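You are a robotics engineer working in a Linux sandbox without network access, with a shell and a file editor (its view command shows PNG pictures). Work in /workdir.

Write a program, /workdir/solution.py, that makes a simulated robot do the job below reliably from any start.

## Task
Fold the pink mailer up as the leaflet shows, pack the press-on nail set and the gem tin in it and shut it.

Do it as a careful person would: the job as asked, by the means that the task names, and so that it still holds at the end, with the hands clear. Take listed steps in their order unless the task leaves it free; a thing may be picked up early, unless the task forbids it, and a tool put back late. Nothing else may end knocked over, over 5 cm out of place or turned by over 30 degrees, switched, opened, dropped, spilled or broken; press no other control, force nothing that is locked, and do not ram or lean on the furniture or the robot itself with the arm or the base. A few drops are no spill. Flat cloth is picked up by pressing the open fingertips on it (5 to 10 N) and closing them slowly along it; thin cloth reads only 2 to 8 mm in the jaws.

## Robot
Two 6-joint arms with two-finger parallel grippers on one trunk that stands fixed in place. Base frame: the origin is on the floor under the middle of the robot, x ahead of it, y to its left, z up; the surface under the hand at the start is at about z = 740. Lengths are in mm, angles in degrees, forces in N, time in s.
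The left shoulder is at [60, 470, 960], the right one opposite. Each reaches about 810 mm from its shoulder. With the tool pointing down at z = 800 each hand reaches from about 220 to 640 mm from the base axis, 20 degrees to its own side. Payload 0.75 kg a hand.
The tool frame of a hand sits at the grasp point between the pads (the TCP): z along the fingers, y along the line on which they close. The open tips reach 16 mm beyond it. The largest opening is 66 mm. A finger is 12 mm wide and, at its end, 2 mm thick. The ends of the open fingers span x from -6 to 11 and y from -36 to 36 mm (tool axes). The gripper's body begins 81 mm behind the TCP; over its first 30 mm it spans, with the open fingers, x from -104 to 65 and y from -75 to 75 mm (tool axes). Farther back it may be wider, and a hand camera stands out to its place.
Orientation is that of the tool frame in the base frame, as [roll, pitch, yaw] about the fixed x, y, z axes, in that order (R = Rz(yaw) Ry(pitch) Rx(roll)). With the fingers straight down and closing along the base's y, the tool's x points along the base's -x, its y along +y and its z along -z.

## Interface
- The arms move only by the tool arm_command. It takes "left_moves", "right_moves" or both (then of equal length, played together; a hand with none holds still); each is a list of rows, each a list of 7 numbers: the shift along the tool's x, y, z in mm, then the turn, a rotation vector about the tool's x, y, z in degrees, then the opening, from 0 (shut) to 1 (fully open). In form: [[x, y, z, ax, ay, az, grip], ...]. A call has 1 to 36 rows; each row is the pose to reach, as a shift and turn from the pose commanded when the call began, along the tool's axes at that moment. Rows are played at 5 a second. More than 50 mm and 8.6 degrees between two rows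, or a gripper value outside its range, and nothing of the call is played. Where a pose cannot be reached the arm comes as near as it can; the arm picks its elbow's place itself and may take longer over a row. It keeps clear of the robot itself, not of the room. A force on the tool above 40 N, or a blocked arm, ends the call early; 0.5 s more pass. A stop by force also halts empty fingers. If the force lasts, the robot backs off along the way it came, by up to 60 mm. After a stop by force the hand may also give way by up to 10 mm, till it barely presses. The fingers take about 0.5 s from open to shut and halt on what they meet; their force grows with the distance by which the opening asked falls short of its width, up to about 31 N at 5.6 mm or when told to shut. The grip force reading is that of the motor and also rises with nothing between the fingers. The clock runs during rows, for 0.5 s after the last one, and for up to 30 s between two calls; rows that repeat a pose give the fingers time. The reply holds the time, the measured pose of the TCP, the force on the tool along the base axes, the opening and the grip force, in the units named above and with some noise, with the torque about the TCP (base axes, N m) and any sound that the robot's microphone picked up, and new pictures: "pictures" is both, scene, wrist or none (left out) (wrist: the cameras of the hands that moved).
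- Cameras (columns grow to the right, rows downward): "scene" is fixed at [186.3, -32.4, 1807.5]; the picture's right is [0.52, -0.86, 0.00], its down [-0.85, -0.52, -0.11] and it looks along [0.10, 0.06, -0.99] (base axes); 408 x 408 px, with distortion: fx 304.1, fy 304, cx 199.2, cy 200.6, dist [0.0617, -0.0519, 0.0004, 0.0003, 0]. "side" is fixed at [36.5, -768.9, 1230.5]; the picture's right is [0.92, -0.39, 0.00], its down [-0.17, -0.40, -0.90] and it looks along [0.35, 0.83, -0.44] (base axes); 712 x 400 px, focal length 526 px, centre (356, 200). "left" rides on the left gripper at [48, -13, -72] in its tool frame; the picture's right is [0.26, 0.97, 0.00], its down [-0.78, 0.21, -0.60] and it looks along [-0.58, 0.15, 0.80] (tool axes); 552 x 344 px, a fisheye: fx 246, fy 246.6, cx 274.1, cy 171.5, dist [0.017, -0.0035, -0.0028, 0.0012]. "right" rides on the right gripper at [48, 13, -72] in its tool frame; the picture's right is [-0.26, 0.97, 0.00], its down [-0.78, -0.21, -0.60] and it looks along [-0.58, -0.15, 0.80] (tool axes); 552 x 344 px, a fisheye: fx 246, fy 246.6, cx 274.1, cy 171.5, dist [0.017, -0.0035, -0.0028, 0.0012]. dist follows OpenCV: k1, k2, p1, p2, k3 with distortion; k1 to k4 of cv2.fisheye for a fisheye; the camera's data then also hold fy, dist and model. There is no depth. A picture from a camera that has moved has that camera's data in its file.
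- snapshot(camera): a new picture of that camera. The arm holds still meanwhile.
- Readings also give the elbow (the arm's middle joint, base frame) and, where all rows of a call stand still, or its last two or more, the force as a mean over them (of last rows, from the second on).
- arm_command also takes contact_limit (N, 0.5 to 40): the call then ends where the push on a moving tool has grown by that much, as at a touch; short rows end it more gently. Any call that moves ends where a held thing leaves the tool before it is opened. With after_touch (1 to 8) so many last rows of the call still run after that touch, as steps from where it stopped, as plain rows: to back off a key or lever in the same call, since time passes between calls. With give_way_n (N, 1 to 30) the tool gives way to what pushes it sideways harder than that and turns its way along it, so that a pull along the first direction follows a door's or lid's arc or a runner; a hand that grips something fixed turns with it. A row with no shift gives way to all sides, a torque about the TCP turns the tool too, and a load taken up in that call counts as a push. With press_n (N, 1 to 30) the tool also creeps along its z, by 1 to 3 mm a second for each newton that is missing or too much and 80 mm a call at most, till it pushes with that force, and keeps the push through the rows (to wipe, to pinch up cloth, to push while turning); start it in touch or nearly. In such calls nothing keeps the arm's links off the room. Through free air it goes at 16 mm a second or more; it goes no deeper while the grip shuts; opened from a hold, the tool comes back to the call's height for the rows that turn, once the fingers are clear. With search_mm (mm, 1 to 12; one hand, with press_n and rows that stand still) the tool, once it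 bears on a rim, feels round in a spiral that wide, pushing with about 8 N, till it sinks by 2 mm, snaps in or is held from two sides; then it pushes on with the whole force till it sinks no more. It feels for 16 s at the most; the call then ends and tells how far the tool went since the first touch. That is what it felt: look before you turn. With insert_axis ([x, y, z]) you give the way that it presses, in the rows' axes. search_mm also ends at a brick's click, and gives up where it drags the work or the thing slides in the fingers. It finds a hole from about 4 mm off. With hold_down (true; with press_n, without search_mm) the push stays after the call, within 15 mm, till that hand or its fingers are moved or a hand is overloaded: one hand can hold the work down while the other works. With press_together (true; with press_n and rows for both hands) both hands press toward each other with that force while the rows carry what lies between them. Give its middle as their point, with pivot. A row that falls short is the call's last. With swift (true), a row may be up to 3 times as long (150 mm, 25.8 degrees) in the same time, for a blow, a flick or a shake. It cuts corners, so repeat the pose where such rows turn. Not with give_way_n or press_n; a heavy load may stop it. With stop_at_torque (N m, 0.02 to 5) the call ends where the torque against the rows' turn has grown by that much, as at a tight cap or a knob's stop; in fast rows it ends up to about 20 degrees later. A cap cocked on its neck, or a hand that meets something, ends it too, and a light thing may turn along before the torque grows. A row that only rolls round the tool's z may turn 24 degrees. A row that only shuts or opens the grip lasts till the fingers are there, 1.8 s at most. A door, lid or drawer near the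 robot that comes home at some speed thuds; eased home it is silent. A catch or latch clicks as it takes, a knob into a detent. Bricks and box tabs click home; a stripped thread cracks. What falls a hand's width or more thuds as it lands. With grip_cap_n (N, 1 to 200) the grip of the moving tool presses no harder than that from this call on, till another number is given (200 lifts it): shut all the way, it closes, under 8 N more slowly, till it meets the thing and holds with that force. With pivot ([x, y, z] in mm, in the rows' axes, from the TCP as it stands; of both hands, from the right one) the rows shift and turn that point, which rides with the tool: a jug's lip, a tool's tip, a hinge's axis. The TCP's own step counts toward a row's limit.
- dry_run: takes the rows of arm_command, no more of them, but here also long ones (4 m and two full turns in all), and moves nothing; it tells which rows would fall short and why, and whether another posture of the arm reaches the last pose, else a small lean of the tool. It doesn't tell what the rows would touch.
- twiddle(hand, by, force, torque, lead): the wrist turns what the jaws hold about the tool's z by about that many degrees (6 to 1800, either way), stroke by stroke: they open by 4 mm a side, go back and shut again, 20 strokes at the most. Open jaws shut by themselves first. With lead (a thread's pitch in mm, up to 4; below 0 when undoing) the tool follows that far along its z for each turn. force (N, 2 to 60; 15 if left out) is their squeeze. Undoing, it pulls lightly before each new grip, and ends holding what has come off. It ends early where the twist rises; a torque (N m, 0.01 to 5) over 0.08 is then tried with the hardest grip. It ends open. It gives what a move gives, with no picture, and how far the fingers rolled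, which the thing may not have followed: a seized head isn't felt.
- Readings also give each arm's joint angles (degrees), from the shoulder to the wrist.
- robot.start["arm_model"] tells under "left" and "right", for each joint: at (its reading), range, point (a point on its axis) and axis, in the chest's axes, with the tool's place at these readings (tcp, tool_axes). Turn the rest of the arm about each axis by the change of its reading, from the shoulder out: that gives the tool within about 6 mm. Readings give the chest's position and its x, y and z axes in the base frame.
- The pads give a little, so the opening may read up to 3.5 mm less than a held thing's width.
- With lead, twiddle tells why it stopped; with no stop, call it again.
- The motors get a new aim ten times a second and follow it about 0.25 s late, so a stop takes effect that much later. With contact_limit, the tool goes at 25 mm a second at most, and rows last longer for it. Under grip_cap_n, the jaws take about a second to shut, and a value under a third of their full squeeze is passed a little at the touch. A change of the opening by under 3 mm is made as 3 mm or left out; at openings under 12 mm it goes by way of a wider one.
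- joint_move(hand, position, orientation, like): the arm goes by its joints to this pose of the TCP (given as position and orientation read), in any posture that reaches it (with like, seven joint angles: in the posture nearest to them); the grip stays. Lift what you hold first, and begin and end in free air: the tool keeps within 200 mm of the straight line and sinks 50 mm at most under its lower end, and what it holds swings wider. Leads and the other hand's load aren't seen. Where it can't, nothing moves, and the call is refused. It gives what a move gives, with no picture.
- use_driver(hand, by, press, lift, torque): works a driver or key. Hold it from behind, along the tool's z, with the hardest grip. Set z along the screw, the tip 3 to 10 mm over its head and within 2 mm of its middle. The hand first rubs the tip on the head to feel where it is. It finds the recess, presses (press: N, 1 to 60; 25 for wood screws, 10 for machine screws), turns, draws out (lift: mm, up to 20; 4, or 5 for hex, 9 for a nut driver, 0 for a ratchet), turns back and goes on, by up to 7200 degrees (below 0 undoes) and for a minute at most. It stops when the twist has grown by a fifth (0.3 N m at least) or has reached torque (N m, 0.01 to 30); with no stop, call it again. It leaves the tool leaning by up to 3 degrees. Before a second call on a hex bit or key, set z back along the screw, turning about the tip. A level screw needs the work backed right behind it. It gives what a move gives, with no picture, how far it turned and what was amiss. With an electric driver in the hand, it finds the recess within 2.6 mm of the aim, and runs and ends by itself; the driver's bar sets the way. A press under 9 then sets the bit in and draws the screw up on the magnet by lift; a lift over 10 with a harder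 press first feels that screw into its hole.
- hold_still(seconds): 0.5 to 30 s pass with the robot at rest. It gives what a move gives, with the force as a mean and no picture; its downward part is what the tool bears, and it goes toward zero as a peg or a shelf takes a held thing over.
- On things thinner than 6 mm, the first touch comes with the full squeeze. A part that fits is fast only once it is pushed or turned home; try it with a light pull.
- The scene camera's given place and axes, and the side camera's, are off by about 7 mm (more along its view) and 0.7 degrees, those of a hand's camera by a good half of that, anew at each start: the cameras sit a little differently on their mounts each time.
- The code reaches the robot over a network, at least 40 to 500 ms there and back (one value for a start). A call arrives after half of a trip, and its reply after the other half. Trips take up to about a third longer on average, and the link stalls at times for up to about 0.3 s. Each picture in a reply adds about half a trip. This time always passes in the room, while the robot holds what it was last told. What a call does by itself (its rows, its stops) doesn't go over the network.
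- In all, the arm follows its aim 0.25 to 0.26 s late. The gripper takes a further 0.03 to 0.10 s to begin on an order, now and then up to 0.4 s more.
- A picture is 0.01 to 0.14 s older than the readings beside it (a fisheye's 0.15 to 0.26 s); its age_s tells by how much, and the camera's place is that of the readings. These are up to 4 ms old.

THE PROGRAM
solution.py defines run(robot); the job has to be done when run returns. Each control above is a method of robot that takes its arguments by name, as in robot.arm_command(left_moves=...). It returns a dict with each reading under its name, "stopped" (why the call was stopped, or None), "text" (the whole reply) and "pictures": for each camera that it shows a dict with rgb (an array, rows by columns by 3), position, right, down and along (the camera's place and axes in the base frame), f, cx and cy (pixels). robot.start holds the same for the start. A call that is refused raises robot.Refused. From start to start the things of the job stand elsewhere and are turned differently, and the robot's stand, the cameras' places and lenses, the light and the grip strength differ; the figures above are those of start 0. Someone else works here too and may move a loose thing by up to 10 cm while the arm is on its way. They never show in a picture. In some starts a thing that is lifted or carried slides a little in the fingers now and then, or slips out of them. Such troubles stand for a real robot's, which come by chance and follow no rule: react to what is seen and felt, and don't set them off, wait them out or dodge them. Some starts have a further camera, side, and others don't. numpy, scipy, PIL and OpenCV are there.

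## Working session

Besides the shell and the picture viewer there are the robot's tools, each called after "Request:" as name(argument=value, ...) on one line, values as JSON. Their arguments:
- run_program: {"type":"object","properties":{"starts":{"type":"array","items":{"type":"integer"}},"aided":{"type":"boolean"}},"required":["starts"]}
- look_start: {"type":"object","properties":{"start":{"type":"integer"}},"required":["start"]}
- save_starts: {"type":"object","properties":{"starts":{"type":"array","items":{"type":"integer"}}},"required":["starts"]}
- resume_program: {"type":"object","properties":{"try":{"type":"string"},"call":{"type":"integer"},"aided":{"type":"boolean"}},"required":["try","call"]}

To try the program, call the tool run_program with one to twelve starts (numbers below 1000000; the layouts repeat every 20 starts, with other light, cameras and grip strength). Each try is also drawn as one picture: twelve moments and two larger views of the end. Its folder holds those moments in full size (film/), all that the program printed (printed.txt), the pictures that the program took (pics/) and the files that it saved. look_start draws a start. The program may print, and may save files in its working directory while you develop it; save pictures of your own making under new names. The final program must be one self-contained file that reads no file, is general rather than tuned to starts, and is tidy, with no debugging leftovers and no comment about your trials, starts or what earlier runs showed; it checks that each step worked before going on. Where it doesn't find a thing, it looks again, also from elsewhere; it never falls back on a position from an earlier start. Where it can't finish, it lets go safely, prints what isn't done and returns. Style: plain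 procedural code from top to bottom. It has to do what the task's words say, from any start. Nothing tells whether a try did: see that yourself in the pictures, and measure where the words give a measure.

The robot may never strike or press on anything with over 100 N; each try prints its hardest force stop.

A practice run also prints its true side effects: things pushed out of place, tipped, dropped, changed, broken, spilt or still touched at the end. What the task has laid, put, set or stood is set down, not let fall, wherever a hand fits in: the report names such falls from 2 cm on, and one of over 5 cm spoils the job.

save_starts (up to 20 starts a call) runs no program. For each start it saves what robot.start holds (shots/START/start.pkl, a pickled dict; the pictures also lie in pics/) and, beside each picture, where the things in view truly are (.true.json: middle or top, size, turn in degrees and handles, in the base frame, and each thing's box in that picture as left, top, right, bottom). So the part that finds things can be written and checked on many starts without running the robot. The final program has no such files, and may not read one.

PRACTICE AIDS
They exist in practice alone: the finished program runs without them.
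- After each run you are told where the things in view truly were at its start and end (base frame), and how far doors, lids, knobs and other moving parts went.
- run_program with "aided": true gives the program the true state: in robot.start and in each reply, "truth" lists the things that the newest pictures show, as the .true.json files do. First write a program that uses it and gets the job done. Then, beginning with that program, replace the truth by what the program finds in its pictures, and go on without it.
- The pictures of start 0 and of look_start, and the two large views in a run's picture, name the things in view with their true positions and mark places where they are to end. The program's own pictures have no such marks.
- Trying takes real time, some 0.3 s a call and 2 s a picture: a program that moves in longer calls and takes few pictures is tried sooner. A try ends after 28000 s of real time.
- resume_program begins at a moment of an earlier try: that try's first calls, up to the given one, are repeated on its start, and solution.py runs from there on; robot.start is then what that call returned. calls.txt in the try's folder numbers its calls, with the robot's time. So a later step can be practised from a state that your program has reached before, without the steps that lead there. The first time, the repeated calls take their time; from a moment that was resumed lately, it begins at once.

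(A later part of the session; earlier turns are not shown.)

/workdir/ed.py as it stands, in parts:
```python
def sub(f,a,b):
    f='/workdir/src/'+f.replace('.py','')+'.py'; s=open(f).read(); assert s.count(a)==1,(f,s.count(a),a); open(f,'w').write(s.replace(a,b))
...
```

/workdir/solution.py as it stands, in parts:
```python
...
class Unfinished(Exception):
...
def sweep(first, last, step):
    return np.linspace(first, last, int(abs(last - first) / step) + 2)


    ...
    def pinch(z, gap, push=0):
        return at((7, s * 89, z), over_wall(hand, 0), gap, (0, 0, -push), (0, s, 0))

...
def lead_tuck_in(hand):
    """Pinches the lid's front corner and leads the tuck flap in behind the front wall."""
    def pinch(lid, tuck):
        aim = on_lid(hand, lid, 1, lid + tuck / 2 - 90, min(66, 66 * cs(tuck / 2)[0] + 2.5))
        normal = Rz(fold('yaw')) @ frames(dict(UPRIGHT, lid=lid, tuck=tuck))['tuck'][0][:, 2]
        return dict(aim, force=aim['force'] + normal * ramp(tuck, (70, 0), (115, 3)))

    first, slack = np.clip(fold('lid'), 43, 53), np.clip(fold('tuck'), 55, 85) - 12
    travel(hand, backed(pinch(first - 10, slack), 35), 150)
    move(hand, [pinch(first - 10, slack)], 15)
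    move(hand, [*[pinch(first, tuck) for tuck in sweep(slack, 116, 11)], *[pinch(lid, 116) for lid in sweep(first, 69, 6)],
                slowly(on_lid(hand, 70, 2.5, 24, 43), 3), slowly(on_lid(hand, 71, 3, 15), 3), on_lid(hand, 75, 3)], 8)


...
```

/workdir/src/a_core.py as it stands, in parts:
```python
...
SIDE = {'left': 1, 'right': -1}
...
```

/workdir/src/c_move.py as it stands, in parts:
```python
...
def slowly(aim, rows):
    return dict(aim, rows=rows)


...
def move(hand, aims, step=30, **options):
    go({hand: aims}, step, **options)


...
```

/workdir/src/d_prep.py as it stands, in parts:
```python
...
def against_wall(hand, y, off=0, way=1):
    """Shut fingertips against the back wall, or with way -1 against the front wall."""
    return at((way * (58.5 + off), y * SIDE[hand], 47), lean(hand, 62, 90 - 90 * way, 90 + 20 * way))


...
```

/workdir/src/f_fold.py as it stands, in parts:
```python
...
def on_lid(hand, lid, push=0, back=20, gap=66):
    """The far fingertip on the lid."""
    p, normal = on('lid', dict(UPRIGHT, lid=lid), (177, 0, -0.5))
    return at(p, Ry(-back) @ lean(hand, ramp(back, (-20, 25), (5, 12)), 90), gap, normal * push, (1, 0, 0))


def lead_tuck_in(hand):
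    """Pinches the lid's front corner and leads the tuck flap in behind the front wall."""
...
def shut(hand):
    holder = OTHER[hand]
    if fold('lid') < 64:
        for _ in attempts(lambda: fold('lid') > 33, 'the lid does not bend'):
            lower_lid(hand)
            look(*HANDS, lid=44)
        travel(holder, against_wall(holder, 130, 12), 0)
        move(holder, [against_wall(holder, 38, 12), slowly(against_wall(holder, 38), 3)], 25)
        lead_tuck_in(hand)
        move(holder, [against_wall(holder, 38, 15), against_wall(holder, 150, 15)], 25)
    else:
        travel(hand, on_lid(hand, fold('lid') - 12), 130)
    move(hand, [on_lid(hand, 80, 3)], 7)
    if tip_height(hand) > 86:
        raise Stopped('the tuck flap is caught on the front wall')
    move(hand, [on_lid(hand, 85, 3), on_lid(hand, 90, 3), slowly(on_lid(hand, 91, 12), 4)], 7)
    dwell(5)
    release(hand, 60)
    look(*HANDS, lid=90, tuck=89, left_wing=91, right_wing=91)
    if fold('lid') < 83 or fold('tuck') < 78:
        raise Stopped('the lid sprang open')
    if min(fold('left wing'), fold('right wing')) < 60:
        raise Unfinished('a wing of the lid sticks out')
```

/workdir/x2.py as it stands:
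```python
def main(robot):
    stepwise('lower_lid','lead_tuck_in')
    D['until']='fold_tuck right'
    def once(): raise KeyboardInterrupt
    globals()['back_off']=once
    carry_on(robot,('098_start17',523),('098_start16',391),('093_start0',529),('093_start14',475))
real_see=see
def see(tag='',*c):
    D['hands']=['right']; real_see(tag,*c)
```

```bash
cd /workdir && cat src/d_prep.py src/e_items.py
```

```text
# ---------------------------------------------------------------- getting ready

WORKPLACE = V(390, 0, 0)
EXACT, ROUGH = (6, 10, 2), (18, 20, 6)
# where a hand looks at the blank from: x, y on its own side, height, tilt and spin
FIRST_VIEWS = [(400, 210, 140, 10, 90), (420, 150, 130, 20, 135), (460, 110, 130, 25, 160), (300, 110, 130, 25, 0),
               (380, 90, 130, 40, -90)]
CLOSE_VIEWS = [(380, 230, 120, 18, 90), (460, 70, 90, 14, 180), (470, 90, 100, 45, 140), (290, 90, 90, 42, 0),
               (320, 130, 90, 10, 45), (400, 70, 120, 62, -90), (370, 40, 100, 8, -90), (480, 80, 90, 50, -165)]


def begin(robot):
    S.update(robot=robot, reply=robot.start, clicks=0, bent=[], packed={}, adrift=set(), mount={}, told={}, joints={},
             drag={hand: np.zeros(6) for hand in HANDS}, aim={hand: {'gap': 66} for hand in HANDS},
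             fit={'x': MIDDLE[0], 'y': 0, 'yaw': 0})
    scene = [0.5] * 3 + [5] * 3
    arm = [0.3] * 3 + [3] * 3 + [0.5] * 3 + [3] * 3 + [1.2] * 3 + [3] * 3
    S['unknown'] = ['x', 'y', 'yaw', *[('scene', i) for i in range(6)], *itertools.product(HANDS, range(18))]
    S['spread'] = np.diag(V(50, 50, 20, *scene, *arm, *arm) ** 2)
    S['fit'].update({key: 0 for key in itertools.product(('scene', *HANDS), range(18))})
    for hand in HANDS:
        (p, R), (axes, place) = read_pose(hand), given_pose(robot.start['pictures'][hand])
        S['mount'][hand] = R.T @ axes, R.T @ (place - p)
        S['told'][hand] = p, R
        adopt(hand)


def aside(hand):
    return aim_at((400, 400 * SIDE[hand], TABLE + 190), lean(hand, 0, 90), 66)


def stand_aside():
    go({hand: route(hand, aside(hand), 150) for hand in HANDS}, 45, 8.2)


def learn(view):
    """Lets one picture of the flat blank improve the mounting errors of the arms and cameras."""
    fit, spread, explained = refine([view], S['unknown'], S['spread'], (40, 25, 15, 8, 4, 3, 3))
    good = explained > 40 and doubt([view], fit) < 0.05
    if good:
        S['fit'], S['spread'] = fit, spread
    return good


def calibrate(viewpoints):
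    """Finds the flat blank and learns from it where the fingertips and the cameras truly are."""
    S['spread'][:3, :3] += np.diag(V(50, 50, 20) ** 2)
    stand_aside()
    for _ in range(TRIES):
        view = take('scene')
        search(view)
        if learn(view):
            break
    else:
        raise Unfinished('the flat mailer is not to be seen')
    offset = V(*np.clip([S['fit']['x'] - WORKPLACE[0], S['fit']['y']], (-20, -200), (20, 200)), TABLE)
    for hand in HANDS:
        s = SIDE[hand]
        for x, y, z, tilt, spin in viewpoints:
            travel(hand, aim_at(offset * V(1, s * offset[1] > 0, 1) + V(x, s * y, z), lean(hand, tilt, spin), 66), 80)
            learn(take(hand))
        travel(hand, aside(hand), 130)


def choose_workplace():
    """The hand that is to work at the lid, and a pose of the blank that brings the lid within that hand's reach
    and keeps both clear of the leaflet."""
    view = take('scene')
    white, places = from_above(view, view['white'] & (view['light'] > 0.8), (700, 0), 360, 4)
    leaflet = places[cv2.morphologyEx((white > 0.5).astype(np.uint8), cv2.MORPH_OPEN, np.ones((3, 3))) > 0]
    leaflet = leaflet[(leaflet[:, 0] > 520) & (leaflet[:, 0] < 780)]
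    options = []
    for x, y, yaw, hand in itertools.product(range(385, 364, -5), range(-75, 76, 15), range(-18, 19, 2), HANDS):
        ahead, beside = ((leaflet - (x, y)) @ Rz(yaw)[:2, :2]).T * [[1], [SIDE[hand]]]
        room = np.hypot(np.maximum(ahead - 243, 0), np.maximum(-52 - beside, 0))[beside < 250].min(initial=80) - 20
        reach = np.linalg.norm((V(x, y, 0) + Rz(yaw) @ V(221, 241 * SIDE[hand], 0) - shoulder(hand))[:2])
        cost = np.sum(V((385 - x) / 8, y / 25, yaw / 7, max(0, 22 - room) / 3, max(0, reach - 543) / 4) ** 2)
        options.append((cost - room / 500, hand, x, y, yaw))
    _, hand, *pose = min(options)
    return hand, V(*pose)


def slide_blank(now, pose):
    """Slides the mailer with one hand's fingertips on the flat card at each side."""
    def tips(hand, point, u, z, push=0):
        x, y, yaw = now + (pose - now) * u
        return aim_at(V(x, y, TABLE + z) + Rz(yaw) @ V(point[0], point[1] * SIDE[hand], 0), lean(hand, 35, 0, 75), 0,
                      (0, 0, -push))

    def handiest(hand):
        flat = [(0, 175)] + [(-78, 108), (78, 108), (155, 100)] * (not S['bent'])
        return min(flat, key=lambda point: max(abs(tips(hand, point, u, 0)['p'][0] - 385) for u in (0, 1)))

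    def slide(hand, point):
        level = tip_height(hand)
        way = tips(hand, point, 1, 0)['p'] - tips(hand, point, 0, 0)['p']
        rubbing = V(0, 0, -8) + 5.5 * way / max(8, np.linalg.norm(way))
        return [dict(tips(hand, point, u, level), force=rubbing, rows=1) for u in np.linspace(0, 1, rows)] \
            + [slowly(tips(hand, point, 1, level, 3), 4), tips(hand, point, 1, 25)]

    points = {hand: handiest(hand) for hand in HANDS}
    rows = 6 + int(np.linalg.norm((pose - now) * V(1, 1, 3)) / 9)
    go({hand: route(hand, tips(hand, points[hand], 0, 25), 90) for hand in HANDS}, 45, 8.2)
    go({hand: [tips(hand, points[hand], 0, 4), slowly(tips(hand, points[hand], 0, 3, 8), 5)] for hand in HANDS}, 10)
    go({hand: slide(hand, points[hand]) for hand in HANDS}, 10)


def against_wall(hand, y, off=0, way=1):
    """Shut fingertips against the back wall, or with way -1 against the front wall."""
    return at((way * (58.5 + off), y * SIDE[hand], 47), lean(hand, 62, 90 - 90 * way, 90 + 20 * way))


def slide_box(now, pose):
    """Slides the mailer sideways between both hands, then pushes it at its back or its front."""
    def tips(hand, u, off, push=0, rows=0):
        x, y, yaw = now + (pose - now) * V(0, u, u)
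        out = Rz(yaw) @ V(0, SIDE[hand], 0)
        return slowly(aim_at(V(x - 8, y, TABLE + 28) + out * (93.5 + off), Rz(yaw) @ lean(hand, 45, 90), 56, -out * push), rows)

    if np.any(abs(pose - now)[1:] > (6, 2)):
        rows = 5 + int(np.linalg.norm((pose - now) * V(0, 1, 3)) / 9)
        go({hand: route(hand, tips(hand, 0, 50), 100) for hand in HANDS}, 45, 8.2)
        go({hand: [tips(hand, 0, 8, 0, 3), tips(hand, 0, 0, 5, 5), tips(hand, 1, 0, 5, rows), tips(hand, 1, 4, 0, 4),
                   tips(hand, 1, 50, 0, 3)] for hand in HANDS})
        S['fit'].update(y=pose[1], yaw=pose[2])
    way, distance = np.sign(now[0] - pose[0]), abs(now[0] - pose[0])
    if distance > 5:
        go({hand: route(hand, against_wall(hand, 150, 14, way), 0) for hand in HANDS}, 45, 8.2)
        go({hand: [slowly(against_wall(hand, y, off, way), rows) for y, off, rows in
                   ((70, 14, 4), (70, -distance, 4 + int(distance / 7)), (70, 10 - distance, 3), (170, 14 - distance, 4))]
            for hand in HANDS})


def drag(tolerance):
    """Brings the mailer to its place if it is farther off than the tolerance in x, y or yaw, and no side is half done."""
    walls = [fold(hand + ' outer wall') for hand in HANDS]
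    for attempt in range(TRIES + 2):
        now = V(fold('x'), fold('y'), fold('yaw'))
        if np.all(abs(S['place'] - now) < V(*tolerance) * (1 + attempt / 3)) or max(walls) > 10 and min(walls) < 80:
            return
        (slide_box if min(walls) >= 80 else slide_blank)(now, S['place'])
        S['fit'].update(zip(('x', 'y', 'yaw'), S['place']))
        look(*HANDS)
    raise Unfinished('the mailer cannot be brought within reach')


def lay_out():
    """Clears the table's middle, brings the blank there and chooses the hand that works at the lid."""
    calibrate(FIRST_VIEWS)
    S['lid hand'], S['place'] = choose_workplace()
    for item in WIDTH:
        make_room(item, S['place'][1])
    look(*HANDS)
    drag(EXACT)
    calibrate(CLOSE_VIEWS)


# ---------------------------------------------------------------- the nail set and the gem tin

WIDTH = {'nail set': 54, 'gem tin': 48}
RADIUS = {'nail set': 52, 'gem tin': 24}
AHEAD = {'nail set': 5, 'gem tin': 1}       # how far beyond an item's middle the fingertips take it


def spot(item):
    """Looks for an item on the table, from the scene camera first and then from the hands."""
    stand_aside()
    found = find_item(take('scene'), item, MIDDLE, 560)
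    for y, hand in itertools.product((400, 470, 320, 220), HANDS):
        if found:
            break
        travel(hand, dict(aside(hand), p=V(350, y * SIDE[hand], TABLE + 160)), 150)
        found = find_item(take(hand), item, (350, (y - 100) * SIDE[hand]), 260)
    if not found:
        raise Unfinished(f'the {item} is not to be seen')
    return found


def grip_aim(hand, item, place, heading):
    """The grip across an item that the arm reaches with ease, clear of the robot's stand."""
    options = []
    for yaw in heading + np.arange(0, 360, 180 if item == 'nail set' else 15):
        aim = aim_at(V(*place, TABLE + 5) + Rz(yaw) @ V(AHEAD[item], 0, 0), Rz(yaw) @ Ry(-15) @ lean(hand, 0, 180), 66)
        q = joints_for(hand, aim)
        housing = (aim['p'] + aim['R'] @ V(-108, 0, -125))[0] - 22
        strain = max(0, 190 - housing) + max(0, abs(q[5]) - 160) + max(0, q[2] - 145) + max(0, 25 - q[4])
        options.append((100 * strain + q[5], aim))
    return min(options, key=lambda option: option[0])[1]


def holds(hand, item):
    return abs(S['reply'][hand + '_opening'] + 1 - WIDTH[item]) < 4


def close_on(hand, aim):
    move(hand, [slowly(aim, 2), slowly(dict(aim, gap=0), 1), slowly(dict(aim, gap=0), 5)], grip_cap_n=10)


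def pick_up(hand, item, found):
    """Takes an item from the table, looking at it again from right above."""
    for _ in range(2 * TRIES):
        aim = grip_aim(hand, item, *found)
        nearby = np.linalg.norm(aim['p'] - S['aim'][hand]['p']) < 120
        travel(hand, shifted(aim, z=45), 50 if nearby else 130)
        anchor(hand)
        again = find_item(take(hand), item, found[0], 150)
        moved = not again or np.linalg.norm(again[0] - found[0]) > 12 or abs((again[1] - found[1] + 90) % 180 - 90) > 12
        found = again or spot(item)
        if moved:
            continue
        aim = grip_aim(hand, item, *found)
        move(hand, route(hand, shifted(aim, z=30), 25) + [shifted(aim, z=20)], 12)
        aim['p'] -= miss(hand) * V(1, 1, 0)
        move(hand, [slowly(shifted(aim, z=17), 2), shifted(aim, z=4)], 7)
        if tip_height(hand) < 14 and S['reply'][hand + '_force'][2] < 12:
            close_on(hand, aim)
            if holds(hand, item):
                return
        move(hand, [slowly(aim, 3), shifted(aim, z=45)], 15, grip_cap_n=200)
    raise Unfinished(f'the {item} cannot be picked up')


def let_go(hand):
    aim = dict(S['aim'][hand], gap=66)
    move(hand, [slowly(aim, 4), shifted(aim, z=60)], 20, grip_cap_n=200)


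def make_room(item, middle):
    """Sets an item aside if it lies where the flaps and the hands need the table, with the mailer at y = middle or 0."""
    for _ in range(TRIES):
        place, heading = spot(item)
        hand = 'left' if place[1] > 0 else 'right'
        limit = max(0, middle * SIDE[hand]) + 258 + RADIUS[item]
        if abs(place[1]) > limit:
            return
        pick_up(hand, item, (place, heading))
        aim = S['aim'][hand]
        goal = dict(aim, p=V(np.clip(aim['p'][0], 310, 380), SIDE[hand] * (limit + 27), aim['p'][2]))
        try:
            move(hand, [shifted(aim, z=12), shifted(goal, z=12), goal], 15, carrying=True)
        except Stopped:
            pass
        let_go(hand)
    raise Unfinished(f'the {item} cannot be moved out of the way')


def in_box(hand, x, y, z, gap=0):
    """The grip on an item over the floor, leaning clear of the lid and the side wall; z is its lowest edge."""
    roll = Rx(10 * SIDE[hand])
    return at(V(x, y, z + 7.7) + roll @ V(0, 0, 5), roll @ Ry(-15) @ lean(hand, 0, 180), gap)


def put_in(hand, item, y):
    """Carries the held item over the side wall and sets it on the floor, the nail set against the back wall."""
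    s = SIDE[hand]
    move(hand, [shifted(S['aim'][hand], z=20)], 15, carrying=True)
    travel(hand, in_box(hand, -10, 250 * s, 15), 25, carrying=True)
    look(OTHER[hand])
    move(hand, [in_box(hand, -10, 190 * s, 78), in_box(hand, -5, y, 78), in_box(hand, 6, y, 78)], carrying=True)
    seen = find_item(take(hand), item, S['aim'][hand]['p'], 70, TABLE + tip_height(hand) + 12)
    if not seen or not holds(hand, item):
        raise Stopped('the item slipped')
    x = 6 + np.clip(1 - in_mailer(seen[0])[0], -8, 8)
    snug = x + (7 if item == 'nail set' else 0)
    move(hand, [in_box(hand, x, y, 76), in_box(hand, x, y, 4), in_box(hand, snug, y, 2), in_box(hand, snug, y, -1)], 10,
         carrying=True)
    gap = WIDTH[item] + 7
    move(hand, [slowly(in_box(hand, snug, y, -1, gap), 4), in_box(hand, snug - 2, y, 15, gap),
                in_box(hand, 4, y, 80, gap), in_box(hand, -5, y, 85, 66)], 15, grip_cap_n=200)


def lies_inside(hand, item):
    """Looks into the mailer from above; gives the item's place on its floor, or None."""
    travel(hand, in_box(hand, -5, 30 * SIDE[hand], 85, 66), 95)
    seen = find_item(take(hand), item, (fold('x'), fold('y')), 110, TABLE + 20)
    move(hand, [shifted(S['aim'][hand], -10, 190 * SIDE[hand], 20)])
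    return in_mailer(seen[0]) if seen and np.all(abs(in_mailer(seen[0])) < (45, 75)) else None


def pack(item):
    for _ in attempts(lambda: item in S['packed'], f'the {item} is not in the mailer'):
        found = spot(item)
        hand = 'left' if found[0][1] > 0 else 'right'
        pick_up(hand, item, found)
        put_in(hand, item, 35 * SIDE[hand])
        place = lies_inside(hand, item)
        if place is not None:
            S['packed'][item] = place
        look(*HANDS)
```

```bash
cd /workdir && ./lw 102 1 70; cat lw; ls runs | tail -5
```

```text
resume 098_start17 523
523 ## shut right t=1323
529 see slr (395 0 -0)e(3.0 1.5 -0.1) d0.01
531 w R(48 -28 204) e(3 1 3) F(-9 -6 1) | t=65 | (392 -1 741) 0.0 
533 w R(47 -28 166) e(2 1 1) F(-1 -2 9) | t=91 | (392 -1 742) 0.0 
535 w R(37 -28 163) e(2 1 -2) F(8 5 0) | l=6 t=94 | (392 -1 741) 0.0 
537 w R(29 -28 161) e(3 1 -3) F(7 3 2) | l=10 t=93 | (392 -1 741) 0.0 
539 w R(20 -28 159) e(4 1 -2) F(7 3 1) | l=14 t=88 | (392 -1 741) 0.0 
541 w R(9 -29 155) e(2 0 -3) F(8 5 0) | l=21 t=81 | (392 -1 741) 0.0 
543 w R(-0 -28 151) e(2 0 -3) F(8 5 -0) | l=27 t=75 | (392 -1 741) 0.0 
545 w R(-7 -28 147) e(4 1 -2) F(7 4 -1) | l=31 t=71 | (392 -1 741) 0.0 
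547 w R(-14 -29 144) e(5 -0 1) F(7 3 -0) | l=35 t=68 | (392 -2 742) -1.0 
549 w R(-20 -29 140) e(6 -0 5) F(4 1 5) | l=38 t=68 | (392 -2 742) -1.0 1
551 w R(-28 -29 131) e(5 0 2) F(3 -1 6) | l=46 t=66 | (392 -1 741) -1.0 
553 w R(-35 -28 123) e(4 1 2) F(2 0 6) | l=52 t=66 | (392 -1 741) -1.0 
555 w R(-41 -28 114) e(3 1 2) F(2 0 6) | l=58 t=66 | (392 -1 741) -1.0 
557 w R(-46 -28 104) e(2 1 1) F(1 1 6) | l=65 t=65 | (392 -1 741) -1.0 
559 w R(-49 -28 95) e(2 1 2) F(3 1 6) | l=70 t=65 | (392 -1 741) -1.0 
562 w R(-38 -27 122) e(2 2 2) F(-1 -1 -5) | l=52 t=65 | (391 0 741) -2.0 
564 w R(-23 -27 145) e(1 2 0) F(-2 -1 -7) | l=40 t=65 | (391 0 741) -2.0 
566 w R(-10 -27 182) e(1 2 -1) F(-1 1 -7) | l=40 t=65 | (391 0 741) -2.0 
570 see slr (392 1 -1)e(1.4 1.0 0.7) l=42/40 d0.01
574 w R(7 -10 161) e(-0 5 1) F(-16 -13 -1) | l=40 t=65 | (391 0 741) -2.0 
576 w R(-10 4 133) e(-0 4 -0) F(-1 0 3) | l=40 t=65 | (391 0 741) -2.0 
578 w R(-20 3 118) e(1 3 -4) F(12 12 -2) | l=42 t=65 | (391 0 741) -2.0 
580 w R(-22 2 115) e(-1 2 -4) F(12 12 -2) | l=43 t=65 | (389 0 741) -2.0 
582 w R(-21 3 112) e(-2 3 -3) F(11 11 -2) | l=46 t=67 | (392 0 741) -2.0 
584 w R(-20 2 109) e(-2 2 -4) F(10 12 -3) | l=47 t=75 | (393 -1 741) -1.0 
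586 w R(-18 0 107) e(-2 0 -4) F(8 12 -1) | l=48 t=85 | (394 -1 741) 1.0 
588 w R(-14 0 105) e(-0 0 -3) F(7 11 -0) | l=49 t=93 | (397 0 741) 4.0 
590 w R(-9 -0 104) e(1 -0 -3) F(6 11 -0) | l=49 t=104 | (401 1 742) 7.0 
592 w R(-9 -0 105) e(2 -0 -2) F(5 10 -0) | l=49 t=101 | (401 1 741) 7.0 
594 w R(-12 -1 98) e(3 -1 -4) F(6 11 -0) | l=55 t=102 | (401 1 741) 8.0 
596 w R(-15 -1 92) e(3 -1 -3) F(5 11 -0) | l=59 t=100 | (402 2 741) 8.0 
598 w R(-16 -0 90) e(5 -0 1) F(4 10 1) | l=59 t=102 | (402 2 741) 8.0 
600 w R(-17 1 89) e(6 1 8) F(1 5 6) | l=59 t=104 | (402 2 741) 8.0 
602 w R(-19 0 80) e(5 0 5) F(-1 2 5) | l=67 t=104 | (402 2 741) 9.0 
604 w R(-28 -2 73) e(2 -2 -4) F(-2 -4 -2) | l=72 t=103 | (400 1 741) 8.0 
606 w R(-42 -2 73) e(1 -2 -3) F(-6 -8 4) | l=73 t=102 | (399 1 741) 8.0 
608 w R(-40 -3 65) e(3 -3 -4) F(3 4 4) | l=76 t=101 | (398 1 741) 8.0 
617 see slr (399 2 9)e(2.2 1.7 0.6) l=96/92 t=89/88 lwi=96/90 rwi=91/91 d0.00
PRINT The mailer is folded, packed and shut.
#!/bin/sh
cut -c1-230 runs/$1*/log.txt | sed -E 's/ (lfe|lbe|rfe|rbe|low|row|liw|riw|rwt)=[0-9\/]+//g; s/ (f|b)=(89|90|91) / /g; s/ (f|b)=(89|90|91) / /g; s/ lwt=(90\/)?9[345]//; s/ [lr]wi=(89|90|91|92)( |$)/ /g; s/ [lr]wi=(89|90|91|92) / /g' | tail -n +${2:-1} | head -${3:-60}
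098_start7
099_start17
100_start17
101_start17
102_start17
```

```bash
cd /workdir && python - <<'E'
from ed import *
sub('src/f_fold.py',"(177, 0, -0.5))","(177, -25 * SIDE[hand], -0.5))")
sub('src/f_fold.py',"""        move(holder, [against_wall(holder, 38, 12), slowly(against_wall(holder, 38), 3)], 25)
        lead_tuck_in(hand)
        move(holder, [against_wall(holder, 38, 15), against_wall(holder, 150, 15)], 25)""","""        move(holder, [against_wall(holder, 30, 12), slowly(against_wall(holder, 30), 3)], 25)
        lead_tuck_in(hand)
        move(holder, [against_wall(holder, 30, 15), against_wall(holder, 150, 15)], 25)""")
E
sed -i "s/stepwise('lower_lid','lead_tuck_in')/stepwise('lead_tuck_in')/" x2.py; ./mk x2.py; cat ed.py | head -30; cat src/a_core.py
```

```text
def sub(f,a,b):
    f='/workdir/src/'+f.replace('.py','')+'.py'; s=open(f).read(); assert s.count(a)==1,(f,s.count(a),a); open(f,'w').write(s.replace(a,b))
def redef(f,name,text):
    import re
    f='/workdir/src/'+f.replace('.py','')+'.py'; s=open(f).read(); a=s.index('def %s('%name)
    m=re.search(r'\n\n\n',s[a:]); b=a+m.start() if m else len(s)
    text=text.strip('\n')
    open(f,'w').write(s[:a]+text+s[b:] if text else s[:a]+s[b+3:])
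"""Folds the pink mailer as its leaflet shows, packs the nail set and the gem tin in it and shuts it.

Lengths are in mm, angles in degrees and forces in N. The mailer's frame has its origin under the middle of its
floor, x toward the lid, y to the left and z up. One hand holds the card down while the other folds; as the card
springs back, each crease is bent well past its final angle.
"""
import itertools
import re

import cv2
import numpy as np
from scipy.linalg import block_diag
from scipy.ndimage import map_coordinates
from scipy.spatial.transform import Rotation

TABLE = 740
HANDS = ('left', 'right')
OTHER = {'left': 'right', 'right': 'left'}
SIDE = {'left': 1, 'right': -1}
TRIES = 4
S = {}


class Stopped(Exception):
    """A move was cut short."""


class Unfinished(Exception):
    """A part of the job can't be done."""


# ---------------------------------------------------------------- geometry

def V(*values):
    return np.array(values, float)


def cs(angle):
    return np.cos(np.radians(angle)), np.sin(np.radians(angle))


def Rx(angle):
    c, s = cs(angle)
    return np.array([[1, 0, 0], [0, c, -s], [0, s, c]])


def Ry(angle):
    c, s = cs(angle)
    return np.array([[c, 0, s], [0, 1, 0], [-s, 0, c]])


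def Rz(angle):
    c, s = cs(angle)
    return np.array([[c, -s, 0], [s, c, 0], [0, 0, 1]])


def turn(vector):
    return cv2.Rodrigues(np.radians(V(*vector)))[0]


def turn_between(R0, R1):
    return Rotation.from_matrix(R0.T @ R1).as_rotvec(degrees=True)


def ramp(x, *knots):
    """The broken line through the (x, value) knots, at x."""
    return np.interp(x, *zip(*knots))


def sweep(first, last, step):
    return np.linspace(first, last, int(abs(last - first) / step) + 2)


# ---------------------------------------------------------------- the arms

TIPS = V(4, 0, 18)                                  # the point between the fingertips, in the tool's frame
STIFFNESS = V(85, 265, 227, 78, 60, 15)             # N m per radian at each joint
FRICTION = V(0.3, 0.6, 0.45, 0.25, 0.25, 0.3)       # how far each joint trails its command
SAG = V(0, -0.25, 0.15, 0, 0, 0)
MIDDLE = V(380, 0, TABLE)


def shoulder(hand):
    return V(60, 470 * SIDE[hand], 960.2)


def chain(hand, q):
    """The tool's place and turn, and a point on each joint's axis and those axes."""
    s, base = -SIDE[hand], shoulder(hand)
    waist = Rz(s * q[0])
    upper = waist @ Ry(q[1])
    lower = upper @ Ry(q[2])
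    rolled = lower @ Rz(s * q[3])
    R = rolled @ Ry(q[4]) @ Rz(s * q[5])
    elbow = base + upper @ V(59.55, 0, 300)
    wrist = elbow + lower[:, 2] * 300
    axes = [V(0, 0, s), waist[:, 1], waist[:, 1], s * lower[:, 2], rolled[:, 1], s * R[:, 2]]
    return wrist + R[:, 2] * 199.75, R, np.array([base, base, elbow, wrist, wrist, wrist]), np.array(axes)


def joints(hand, p, R):
    s, w = -SIDE[hand], p - R[:, 2] * 199.75 - shoulder(hand)
    upper, crank = np.hypot(59.55, 300), np.arctan2(59.55, 300)
    bend = np.arccos(np.clip((w @ w - upper ** 2 - 300 ** 2) / (600 * upper), -1, 1))
    rise = np.arctan2(np.hypot(w[0], w[1]), w[2]) - np.arctan2(300 * np.sin(bend), upper + 300 * np.cos(bend))
    waist = np.arctan2(w[1], w[0])
    M = (Rz(np.degrees(waist)) @ Ry(np.degrees(rise + bend))).T @ R
    return np.degrees([s * waist, rise - crank, bend + crank, s * np.arctan2(M[1, 2], M[0, 2]),
                       np.arccos(np.clip(M[2, 2], -1, 1)), s * np.arctan2(M[2, 1], -M[2, 0])])


def errors(fit, camera):
    """A camera's turn and shift on its mount, then its arm's turn and shift as a whole and the joints' offsets."""
    return V(*[fit[camera, i] for i in range(18)])


def true_pose(hand, q, fit):
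    e = errors(fit, hand)
    p, R = chain(hand, q + e[12:])[:2]
    B = turn(e[6:9])
    return B @ (p - MIDDLE) + MIDDLE + e[9:12], B @ R


def joints_for(hand, aim):
    """The joint readings at which the fingertips are truly where the aim says; the roll stays within its range."""
    e = errors(S['fit'], hand)
    B = turn(e[6:9])
    q = joints(hand, B.T @ (aim['p'] - aim['R'] @ TIPS - MIDDLE - e[9:12]) + MIDDLE, B.T @ aim['R'])
    q[5] = (q[5] + 172) % 360 - 172
    return np.clip(q - e[12:], -172, 172)


def read_pose(hand):
    reply = S['reply']
    return V(*reply[hand + '_position']), Rotation.from_euler('xyz', reply[hand + '_orientation'], True).as_matrix()


# ---------------------------------------------------------------- the mailer

def mirrored(points):
    return [(x, -y) for x, y in points[::-1]]


def blank_panels():
    """For each panel of the flat blank: its parent, a point on its crease, the crease's axis and its outline."""
    across = {'floor': (None, 0, 0, [(-51.5, 88.3), (51.5, 88.3)]),
              'front': ('floor', -51.5, 1, [(-102, 3), (-111, 13), (-111, 84), (-51.5, 84)]),
              'back': ('floor', 51.5, -1, [(51.5, 84), (110.7, 84)]),
              'lid': ('back', 110.7, -1, [(110.7, 77), (210, 77)]),
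              'tuck': ('lid', 210, -1, [(210, 72.5), (243, 72.5), (254, 69), (260.5, 60), (263, 50)])}
    ear = [(55, 85), (107.5, 85), (107.5, 108), (93, 133), (55, 133)]
    along = {'front ear': ('front', 85, [(-x, y) for x, y in ear[::-1]]),
             'back ear': ('back', 85, ear),
             'outer wall': ('floor', 88.3, [(-52.5, 88.3), (52.5, 88.3), (52.5, 147.2), (-52.5, 147.2)]),
             'wall top': ('outer wall', 147.2, [(-50, 147.2), (50, 147.2), (50, 154.1), (-50, 154.1)]),
             'inner wall': ('wall top', 154.1, [(-48.5, 154.1), (48.5, 154.1), (45.5, 212), (-45.5, 212)]),
             'wing': ('lid', 77, [(112, 77), (202, 77), (201, 82), (184.5, 127.5), (160, 127.5), (151, 125.3),
                                  (133, 112.5), (123.5, 103), (113, 82)])}
    panels = {name: (parent, V(x, 0, 1.5), V(0, way, 0), (half + mirrored(half))[::-1])
              for name, (parent, x, way, half) in across.items()}
    for hand, (name, (parent, y, outline)) in itertools.product(HANDS, along.items()):
        s = SIDE[hand]
        panels[f'{hand} {name}'] = (parent if parent in across else f'{hand} {parent}', V(0, s * y, 1.5), V(s, 0, 0),
                                    outline if s > 0 else mirrored(outline))
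    return panels


def blank_edges():
    """Points along the panels' outlines: where they lie, the way out of the panel, and the panel's number."""
    rows = []
    for number, (_, _, _, outline) in enumerate(PANELS.values()):
        for a, b in zip(np.array(outline), np.roll(outline, -1, 0)):
            length = np.linalg.norm(b - a)
            for u in np.linspace(0, 1, int(length / 6) + 1, endpoint=False):
                rows.append([*(a + (b - a) * u), 1.5, (b - a)[1] / length, (a - b)[0] / length, 0, number, u > 0])
    rows = np.array(rows)
    return rows[:, :3], rows[:, 3:6], rows[:, 6].astype(int), rows[:, 7] > 0


PANELS = blank_panels()
EDGE, EDGE_OUT, EDGE_PANEL, EDGE_STRAIGHT = blank_edges()
FOLD = {name: re.sub('wall top|inner wall', 'hem', name) for name in PANELS}    # a hem's two creases bend alike
UPRIGHT = {'front': 90, 'back': 90}


def frames(folds):
    """The turn and shift that take each panel from the flat blank to its place at these fold angles."""
    found = {}
    for name, (parent, crease, axis, _) in PANELS.items():
        R0, t0 = found.get(parent, (np.eye(3), np.zeros(3)))
        R = turn(axis * folds.get(FOLD[name], 0))
        found[name] = R0 @ R, R0 @ (crease - R @ crease) + t0
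    return found


def on(name, folds, point):
    """Where a point of the flat blank comes to lie with its panel, and the panel's inward normal."""
    R, t = frames(folds)[name]
    return R @ V(*point) + t, R[:, 2]


def placing(fit):
    return Rz(fit['yaw']), V(fit['x'], fit['y'], TABLE)


def outline(fit):
    """The edge points in the base frame, with the way out of their panel and its normal."""
    MR, Mt = placing(fit)
    R, t = (np.array(part) for part in zip(*frames(fit).values()))
    R, t = (MR @ R)[EDGE_PANEL], (t @ MR.T + Mt)[EDGE_PANEL]
    return np.einsum('nij,nj->ni', R, EDGE) + t, np.einsum('nij,nj->ni', R, EDGE_OUT), R[:, :, 2]

Traceback (most recent call last):
  File "<stdin>", line 2, in <module>
  File "/workdir/ed.py", line 2, in sub
    f='/workdir/src/'+f.replace('.py','')+'.py'; s=open(f).read(); assert s.count(a)==1,(f,s.count(a),a); open(f,'w').write(s.replace(a,b))
                                                   ~~~~^^^
FileNotFoundError: [Errno 2] No such file or directory: '/workdir/src/src/f_fold.py'
```

Request:
resume_program(try="098_start17", call=523, aided=true)

```text
start 17: the program ran to its end; ended at 1412 s after 61 calls; force stops 0; side effects: none; picture: runs/103_start17/film.png
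truly, at the start (base frame, mm): pink mailer middle [406.0, 109.0, 741.0], turned -75.0 degrees; press-on nail set middle [319.0, -176.0, 748.0], turned 45.0 degrees; pink mailer inside top [410.0, 110.0, 743.0], turned -75.0 degrees; gem tin middle [337.0, 379.0, 748.0], turned -102.0 degrees; pink mailer right front ear middle [356.0, -15.0, 741.0], turned to -0.0 degrees (shut 90.0, open 0.0); pink mailer right wall top middle [444.0, -37.0, 741.0], turned to -0.0 degrees (shut 90.0, open 0.0); pink mailer right outer wall middle [436.0, -5.0, 741.0], turned to -0.0 degrees (shut 90.0, open 0.0); pink mailer right inner wall middle [452.0, -68.0, 741.0], turned to -0.0 degrees (shut 90.0, open 0.0); pink mailer front wall middle [328.0, 89.0, 741.0], turned to 0.0 degrees (shut 90.0, open 0.0); pink mailer left inner wall middle [360.0, 286.0, 741.0], turned to -0.0 degrees (shut 90.0, open 0.0); pink mailer left wall top middle [368.0, 255.0, 741.0], turned to -0.0 degrees (shut 90.0, open 0.0); pink mailer right back ear middle [510.0, 25.0, 741.0], turned to 0.0 degrees (shut 90.0, open 0.0); pink mailer left back ear middle [456.0, 233.0, 741.0], turned to 0.0 degrees (shut 90.0, open 0.0); pink mailer left outer wall middle [376.0, 223.0, 741.0], turned to -0.0 degrees (shut 90.0, open 0.0); pink mailer left lid wing middle [536.0, 245.0, 741.0], turned to 0.0 degrees (shut 90.0, open 0.0); pink mailer back wall middle [484.0, 130.0, 741.0], turned to -0.0 degrees (shut 90.0, open 0.0)
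truly, at the end (base frame, mm): pink mailer middle [390.0, -4.0, 741.0], turned -82.0 degrees; press-on nail set middle [399.0, -39.0, 751.0], turned -175.0 degrees; gem tin middle [385.0, 41.0, 752.0], turned -157.0 degrees; pink mailer right wall top middle [401.0, -89.0, 800.0], turned to 94.1 degrees (shut 90.0, open 0.0); pink mailer right lid wing middle [397.0, -81.0, 813.0], turned to 90.8 degrees (shut 90.0, open 0.0); pink mailer left wall top middle [379.0, 80.0, 800.0], turned to 94.0 degrees (shut 90.0, open 0.0); pink mailer left lid wing middle [377.0, 72.0, 813.0], turned to 89.7 degrees (shut 90.0, open 0.0); pink mailer right outer wall middle [402.0, -92.0, 771.0], turned to 89.6 degrees (shut 90.0, open 0.0); pink mailer left outer wall middle [378.0, 84.0, 771.0], turned to 89.6 degrees (shut 90.0, open 0.0); pink mailer left inner wall middle [379.0, 77.0, 771.0], turned to 85.3 degrees (shut 90.0, open 0.0); pink mailer left front ear middle [351.0, 76.0, 769.0], turned to 89.5 degrees (shut 90.0, open 0.0); pink mailer tuck flap middle [336.0, -11.0, 850.0], turned to 56.6 degrees (shut 90.0, open 0.0); pink mailer lid middle [400.0, -3.0, 830.0], turned to 52.8 degrees (shut 90.0, open 0.0); pink mailer front wall middle [339.0, -11.0, 771.0], turned to 90.8 degrees (shut 90.0, open 0.0); mailer leaflet middle [785.0, 154.0, 873.0], turned -77.0 degrees
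truly, parts that move: pink mailer right front ear turns from 90 (shut) to 0 (open) degrees: -0 at the start, -0 to 90 on the way, 89.8 at the end; pink mailer right wall top turns from 90 (shut) to 0 (open) degrees: -0 at the start, -0 to 94.1 on the way, 94.1 at the end; pink mailer right outer wall turns from 90 (shut) to 0 (open) degrees: -0 at the start, -0 to 89.6 on the way, 89.6 at the end; pink mailer right inner wall turns from 90 (shut) to 0 (open) degrees: -0 at the start, -0 to 85.2 on the way, 85.2 at the end; pink mailer front wall turns from 90 (shut) to 0 (open) degrees: 0 at the start, 0 to 91.3 on the way, 90.8 at the end; pink mailer left inner wall turns from 90 (shut) to 0 (open) degrees: -0 at the start, -0 to 85.3 on the way, 85.3 at the end; pink mailer left wall top turns from 90 (shut) to 0 (open) degrees: -0 at the start, -0 to 94 on the way, 94 at the end; pink mailer right back ear turns from 90 (shut) to 0 (open) degrees: 0 at the start, 0 to 0 on the way, 0 at the end
```

```bash
cd /workdir && python - <<'E'
from ed import *
sub('f_fold',"(177, 0, -0.5))","(177, -25 * SIDE[hand], -0.5))")
sub('f_fold',"""        move(holder, [against_wall(holder, 38, 12), slowly(against_wall(holder, 38), 3)], 25)
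        lead_tuck_in(hand)
        move(holder, [against_wall(holder, 38, 15), against_wall(holder, 150, 15)], 25)""","""        move(holder, [against_wall(holder, 30, 12), slowly(against_wall(holder, 30), 3)], 25)
        lead_tuck_in(hand)
        move(holder, [against_wall(holder, 30, 15), against_wall(holder, 150, 15)], 25)""")
E
./mk x2.py; grep -c "177, -25" solution.py; ./lw 103 1 40
```

```text
1
resume 098_start17 523
523 ## shut right t=1323
529 see slr (395 0 -0)e(2.9 1.4 0.7) d0.01
537 see slr (392 1 -2)e(1.3 0.8 0.5) l=42/41 rwi=88/91 d0.01
541 w R(7 -11 165) e(0 4 4) F(-15 -13 -1) | l=41 t=65 | (391 0 741) -2.0 
543 w R(-8 4 134) e(1 4 0) F(1 -0 4) | l=41 t=65 | (391 0 741) -2.0 
545 w R(-19 1 118) e(2 1 -3) F(12 11 -2) | l=41 t=65 | (390 0 741) -2.0 
547 w R(-21 3 115) e(-0 3 -4) F(11 11 -2) | l=42 t=66 | (390 0 741) -2.0 
549 w R(-21 3 112) e(-1 3 -4) F(10 12 -1) | l=46 t=68 | (392 0 741) -2.0 
551 w R(-20 3 108) e(-2 3 -4) F(9 12 -1) | l=47 t=76 | (393 0 741) -1.0 
553 w R(-18 2 107) e(-2 2 -4) F(8 11 -1) | l=48 t=84 | (394 -1 741) 0.0 
555 w R(-13 1 105) e(1 1 -4) F(6 8 -2) | l=49 t=94 | (398 0 741) 5.0 
557 w R(-9 1 105) e(1 1 -2) F(6 11 -0) | l=49 t=102 | (401 1 742) 7.0 
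559 w R(-9 1 105) e(2 1 -2) F(7 11 -1) | l=49 t=102 | (401 1 741) 7.0 
561 w R(-11 -1 99) e(3 -1 -2) F(6 11 0) | l=53 t=102 | (402 1 741) 8.0 
563 w R(-15 -1 94) e(3 -1 -1) F(3 6 -1) | l=58 t=98 | (402 1 741) 8.0 
565 w R(-17 -1 89) e(4 -1 1) F(4 9 -2) | l=59 t=101 | (402 1 741) 9.0 
567 w R(-17 1 90) e(6 1 8) F(-0 4 5) | l=59 t=102 | (403 2 741) 9.0 
569 w R(-17 3 89) e(8 3 14) F(-3 -2 13) | l=59 t=105 | (403 3 741) 9.0 
571 w R(-28 1 81) e(1 1 5) F(-4 -8 2) | l=66 t=80 | (402 2 741) 8.0 
573 w R(-40 -1 76) e(2 -1 0) F(-5 -8 3) | l=69 t=65 | (398 0 741) 8.0 
575 w R(-40 -2 67) e(3 -2 -2) F(4 4 3) | l=74 t=65 | (397 0 741) 8.0 
584 see slr (392 -3 8)e(2.1 1.1 -0.1) f=86/91 l=54/53 t=54/57 lwi=123/90 rwi=124/91 d0.01
```

Request:
resume_program(try="098_start17", call=523, aided=true)

```text
start 17: the program ran to its end; ended at 1414 s after 62 calls; force stops 0; side effects: none; picture: runs/104_start17/film.png
truly, at the start (base frame, mm): pink mailer middle [406.0, 109.0, 741.0], turned -75.0 degrees; press-on nail set middle [319.0, -176.0, 748.0], turned 45.0 degrees; pink mailer inside top [410.0, 110.0, 743.0], turned -75.0 degrees; gem tin middle [337.0, 379.0, 748.0], turned -102.0 degrees; pink mailer right front ear middle [356.0, -15.0, 741.0], turned to -0.0 degrees (shut 90.0, open 0.0); pink mailer right wall top middle [444.0, -37.0, 741.0], turned to -0.0 degrees (shut 90.0, open 0.0); pink mailer right outer wall middle [436.0, -5.0, 741.0], turned to -0.0 degrees (shut 90.0, open 0.0); pink mailer right inner wall middle [452.0, -68.0, 741.0], turned to -0.0 degrees (shut 90.0, open 0.0); pink mailer front wall middle [328.0, 89.0, 741.0], turned to 0.0 degrees (shut 90.0, open 0.0); pink mailer left inner wall middle [360.0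, 286.0, 741.0], turned to -0.0 degrees (shut 90.0, open 0.0); pink mailer left wall top middle [368.0, 255.0, 741.0], turned to -0.0 degrees (shut 90.0, open 0.0); pink mailer right back ear middle [510.0, 25.0, 741.0], turned to 0.0 degrees (shut 90.0, open 0.0); pink mailer left back ear middle [456.0, 233.0, 741.0], turned to 0.0 degrees (shut 90.0, open 0.0); pink mailer left outer wall middle [376.0, 223.0, 741.0], turned to -0.0 degrees (shut 90.0, open 0.0); pink mailer left lid wing middle [536.0, 245.0, 741.0], turned to 0.0 degrees (shut 90.0, open 0.0); pink mailer back wall middle [484.0, 130.0, 741.0], turned to -0.0 degrees (shut 90.0, open 0.0)
truly, at the end (base frame, mm): pink mailer middle [394.0, 0.0, 741.0], turned -89.0 degrees; gem tin middle [394.0, 41.0, 752.0], turned -162.0 degrees; pink mailer left wall top middle [393.0, 85.0, 800.0], turned to 94.0 degrees (shut 90.0, open 0.0); pink mailer right wall top middle [394.0, -85.0, 800.0], turned to 94.1 degrees (shut 90.0, open 0.0); pink mailer left outer wall middle [393.0, 88.0, 771.0], turned to 89.6 degrees (shut 90.0, open 0.0); pink mailer right outer wall middle [394.0, -89.0, 771.0], turned to 89.6 degrees (shut 90.0, open 0.0); purple towel middle [618.0, 614.0, 763.0], its own corners [[540.0, 678.0, 743.0], [612.0, 561.0, 742.0], [729.0, 557.0, 743.0], [584.0, 696.0, 751.0]], 25% lying open; pink mailer left front ear middle [363.0, 85.0, 770.0], turned to 89.7 degrees (shut 90.0, open 0.0); pink mailer left inner wall middle [393.0, 81.0, 771.0], turned to 85.3 degrees (shut 90.0, open 0.0); pink mailer left lid wing middle [394.0, 77.0, 777.0], turned to 89.7 degrees (shut 90.0, open 0.0); pink mailer right inner wall middle [394.0, -82.0, 771.0], turned to 85.2 degrees (shut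 90.0, open 0.0); pink mailer right lid wing middle [395.0, -77.0, 777.0], turned to 90.9 degrees (shut 90.0, open 0.0); pink mailer lid middle [394.0, 0.0, 798.0], turned to 91.5 degrees (shut 90.0, open 0.0); pink mailer tuck flap middle [345.0, -1.0, 770.0], turned to 88.1 degrees (shut 90.0, open 0.0); pink mailer front wall middle [342.0, -1.0, 771.0], turned to 89.3 degrees (shut 90.0, open 0.0)
truly, parts that move: pink mailer right front ear turns from 90 (shut) to 0 (open) degrees: -0 at the start, -0 to 90 on the way, 90 at the end; pink mailer right wall top turns from 90 (shut) to 0 (open) degrees: -0 at the start, -0 to 94.1 on the way, 94.1 at the end; pink mailer right outer wall turns from 90 (shut) to 0 (open) degrees: -0 at the start, -0 to 89.6 on the way, 89.6 at the end; pink mailer right inner wall turns from 90 (shut) to 0 (open) degrees: -0 at the start, -0 to 85.2 on the way, 85.2 at the end; pink mailer front wall turns from 90 (shut) to 0 (open) degrees: 0 at the start, 0 to 89.5 on the way, 89.3 at the end; pink mailer left inner wall turns from 90 (shut) to 0 (open) degrees: -0 at the start, -0 to 85.3 on the way, 85.3 at the end; pink mailer left wall top turns from 90 (shut) to 0 (open) degrees: -0 at the start, -0 to 94 on the way, 94 at the end; pink mailer right back ear turns from 90 (shut) to 0 (open) degrees: 0 at the start, 0 to 0 on the way, 0 at the end
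The mailer is folded, packed and shut.
```

```bash
cd /workdir && ./lw 104 1 40
```

```text
resume 098_start17 523
523 ## shut right t=1323
529 see slr (395 1 -0)e(2.9 1.6 -0.1) d0.01
537 see slr (393 1 -1)e(1.6 0.6 -0.1) l=42/40 d0.01
541 w R(7 15 165) e(-0 5 5) F(-1 -2 -1) | l=40 t=65 | (391 0 741) -1.0 
543 w R(-13 27 127) e(-3 2 -6) F(10 11 -2) | l=40 t=65 | (391 0 741) -1.0 
545 w R(-20 25 118) e(1 0 -4) F(13 12 -1) | l=42 t=65 | (390 -1 741) -1.0 
547 w R(-22 26 114) e(-1 1 -4) F(13 14 -1) | l=43 t=66 | (389 0 741) -1.0 
549 w R(-21 26 111) e(-2 1 -5) F(10 11 -2) | l=47 t=67 | (392 -1 741) -1.0 
551 w R(-21 27 108) e(-3 2 -5) F(9 14 -1) | l=48 t=76 | (392 0 741) -2.0 
553 w R(-18 28 105) e(-2 3 -5) F(5 8 -0) | l=49 t=88 | (392 0 741) -2.0 
555 w R(-16 27 104) e(-3 2 -5) F(8 14 -0) | l=49 t=99 | (392 1 742) -2.0 
557 w R(-13 27 105) e(-2 2 -2) F(6 14 0) | l=48 t=109 | (393 0 742) -2.0 1
559 w R(-12 27 105) e(-1 2 -2) F(7 13 1) | l=48 t=109 | (393 0 742) -2.0 1
561 w R(-15 27 98) e(-0 2 -3) F(5 12 -0) | l=53 t=112 | (394 0 741) -1.0 
563 w R(-17 27 92) e(1 2 -3) F(2 10 -1) | l=58 t=111 | (395 0 741) -1.0 
565 w R(-20 26 86) e(1 1 -2) F(3 11 -2) | l=63 t=110 | (396 0 741) -1.0 
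567 w R(-22 26 81) e(1 1 -1) F(2 10 -1) | l=67 t=110 | (396 0 741) 0.0 
569 w R(-23 26 79) e(2 1 4) F(-1 1 5) | l=69 t=109 | (396 0 741) 0.0 
571 w R(-27 25 76) e(3 -0 -0) F(-4 -6 3) | l=69 t=103 | (396 0 741) 0.0 
573 w R(-40 24 75) e(3 -1 -1) F(-5 -9 3) | l=69 t=103 | (394 0 741) 1.0 
575 w R(-40 24 64) e(3 -1 -4) F(5 8 1) | l=76 t=101 | (394 0 741) 0.0 
584 see slr (396 2 1)e(2.1 2.1 -0.3) l=96/92 t=89/88 lwi=96/90 rwi=100/91 d0.00
PRINT The mailer is folded, packed and shut.
```

```bash
cd /workdir && python - <<'E'
from ed import *
sub('f_fold',"*[pinch(first, tuck) for tuck in sweep(slack, 116, 11)], *[pinch(lid, 116) for lid in sweep(first, 69, 6)]","*[pinch(first, tuck) for tuck in sweep(slack, 119, 11)], *[pinch(lid, 119) for lid in sweep(first, 69, 6)]")
E
./mk; tail -3 solution.py; cat ov; cp -r src src_bak_104
```

```text
            try: return inner(hand, *a, **k)
            finally: D['watch'] = None; g['move'] = keep
        globals()[name] = f
#!/usr/bin/env python3
import sys,glob,re
for d in sorted(glob.glob('/workdir/runs/%s_start*'%sys.argv[1]),key=lambda d:int(d.split('start')[-1])):
    o=[]; last=''
    for l in open(d+'/log.txt'):
        l=l.strip(); n=l.split(' ')[0]
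        if '##' in l: w=l.split(); o.append('%s%s@%s'%(w[2].replace('fold_','').replace('raise_','r').replace('start_','')[:5],w[3][0] if len(w)>4 and w[3][0] in 'lrng' else '',n))
        elif 'STOP' in l and 'left the tool' not in l: o.append('['+n+' '+re.sub(r'stopped in |row \d+ |\(the readings.*| on the tool passed its limit|; the comm.*','',l.split('STOP ')[1])[:45]+']')
        elif 'LOST' in l: o.append('[LOST %s]'%n)
        elif 'PRINT' in l or 'Error' in l: o.append('=> '+l.replace('PRINT ',''))
        elif ' see ' in l: last=l
    print(d.split('/')[-1],' '.join(o)); print('   ',re.sub(r' [lr]([fb]e|wt|iw|ow)=-?\d+/\d+','',last))
```

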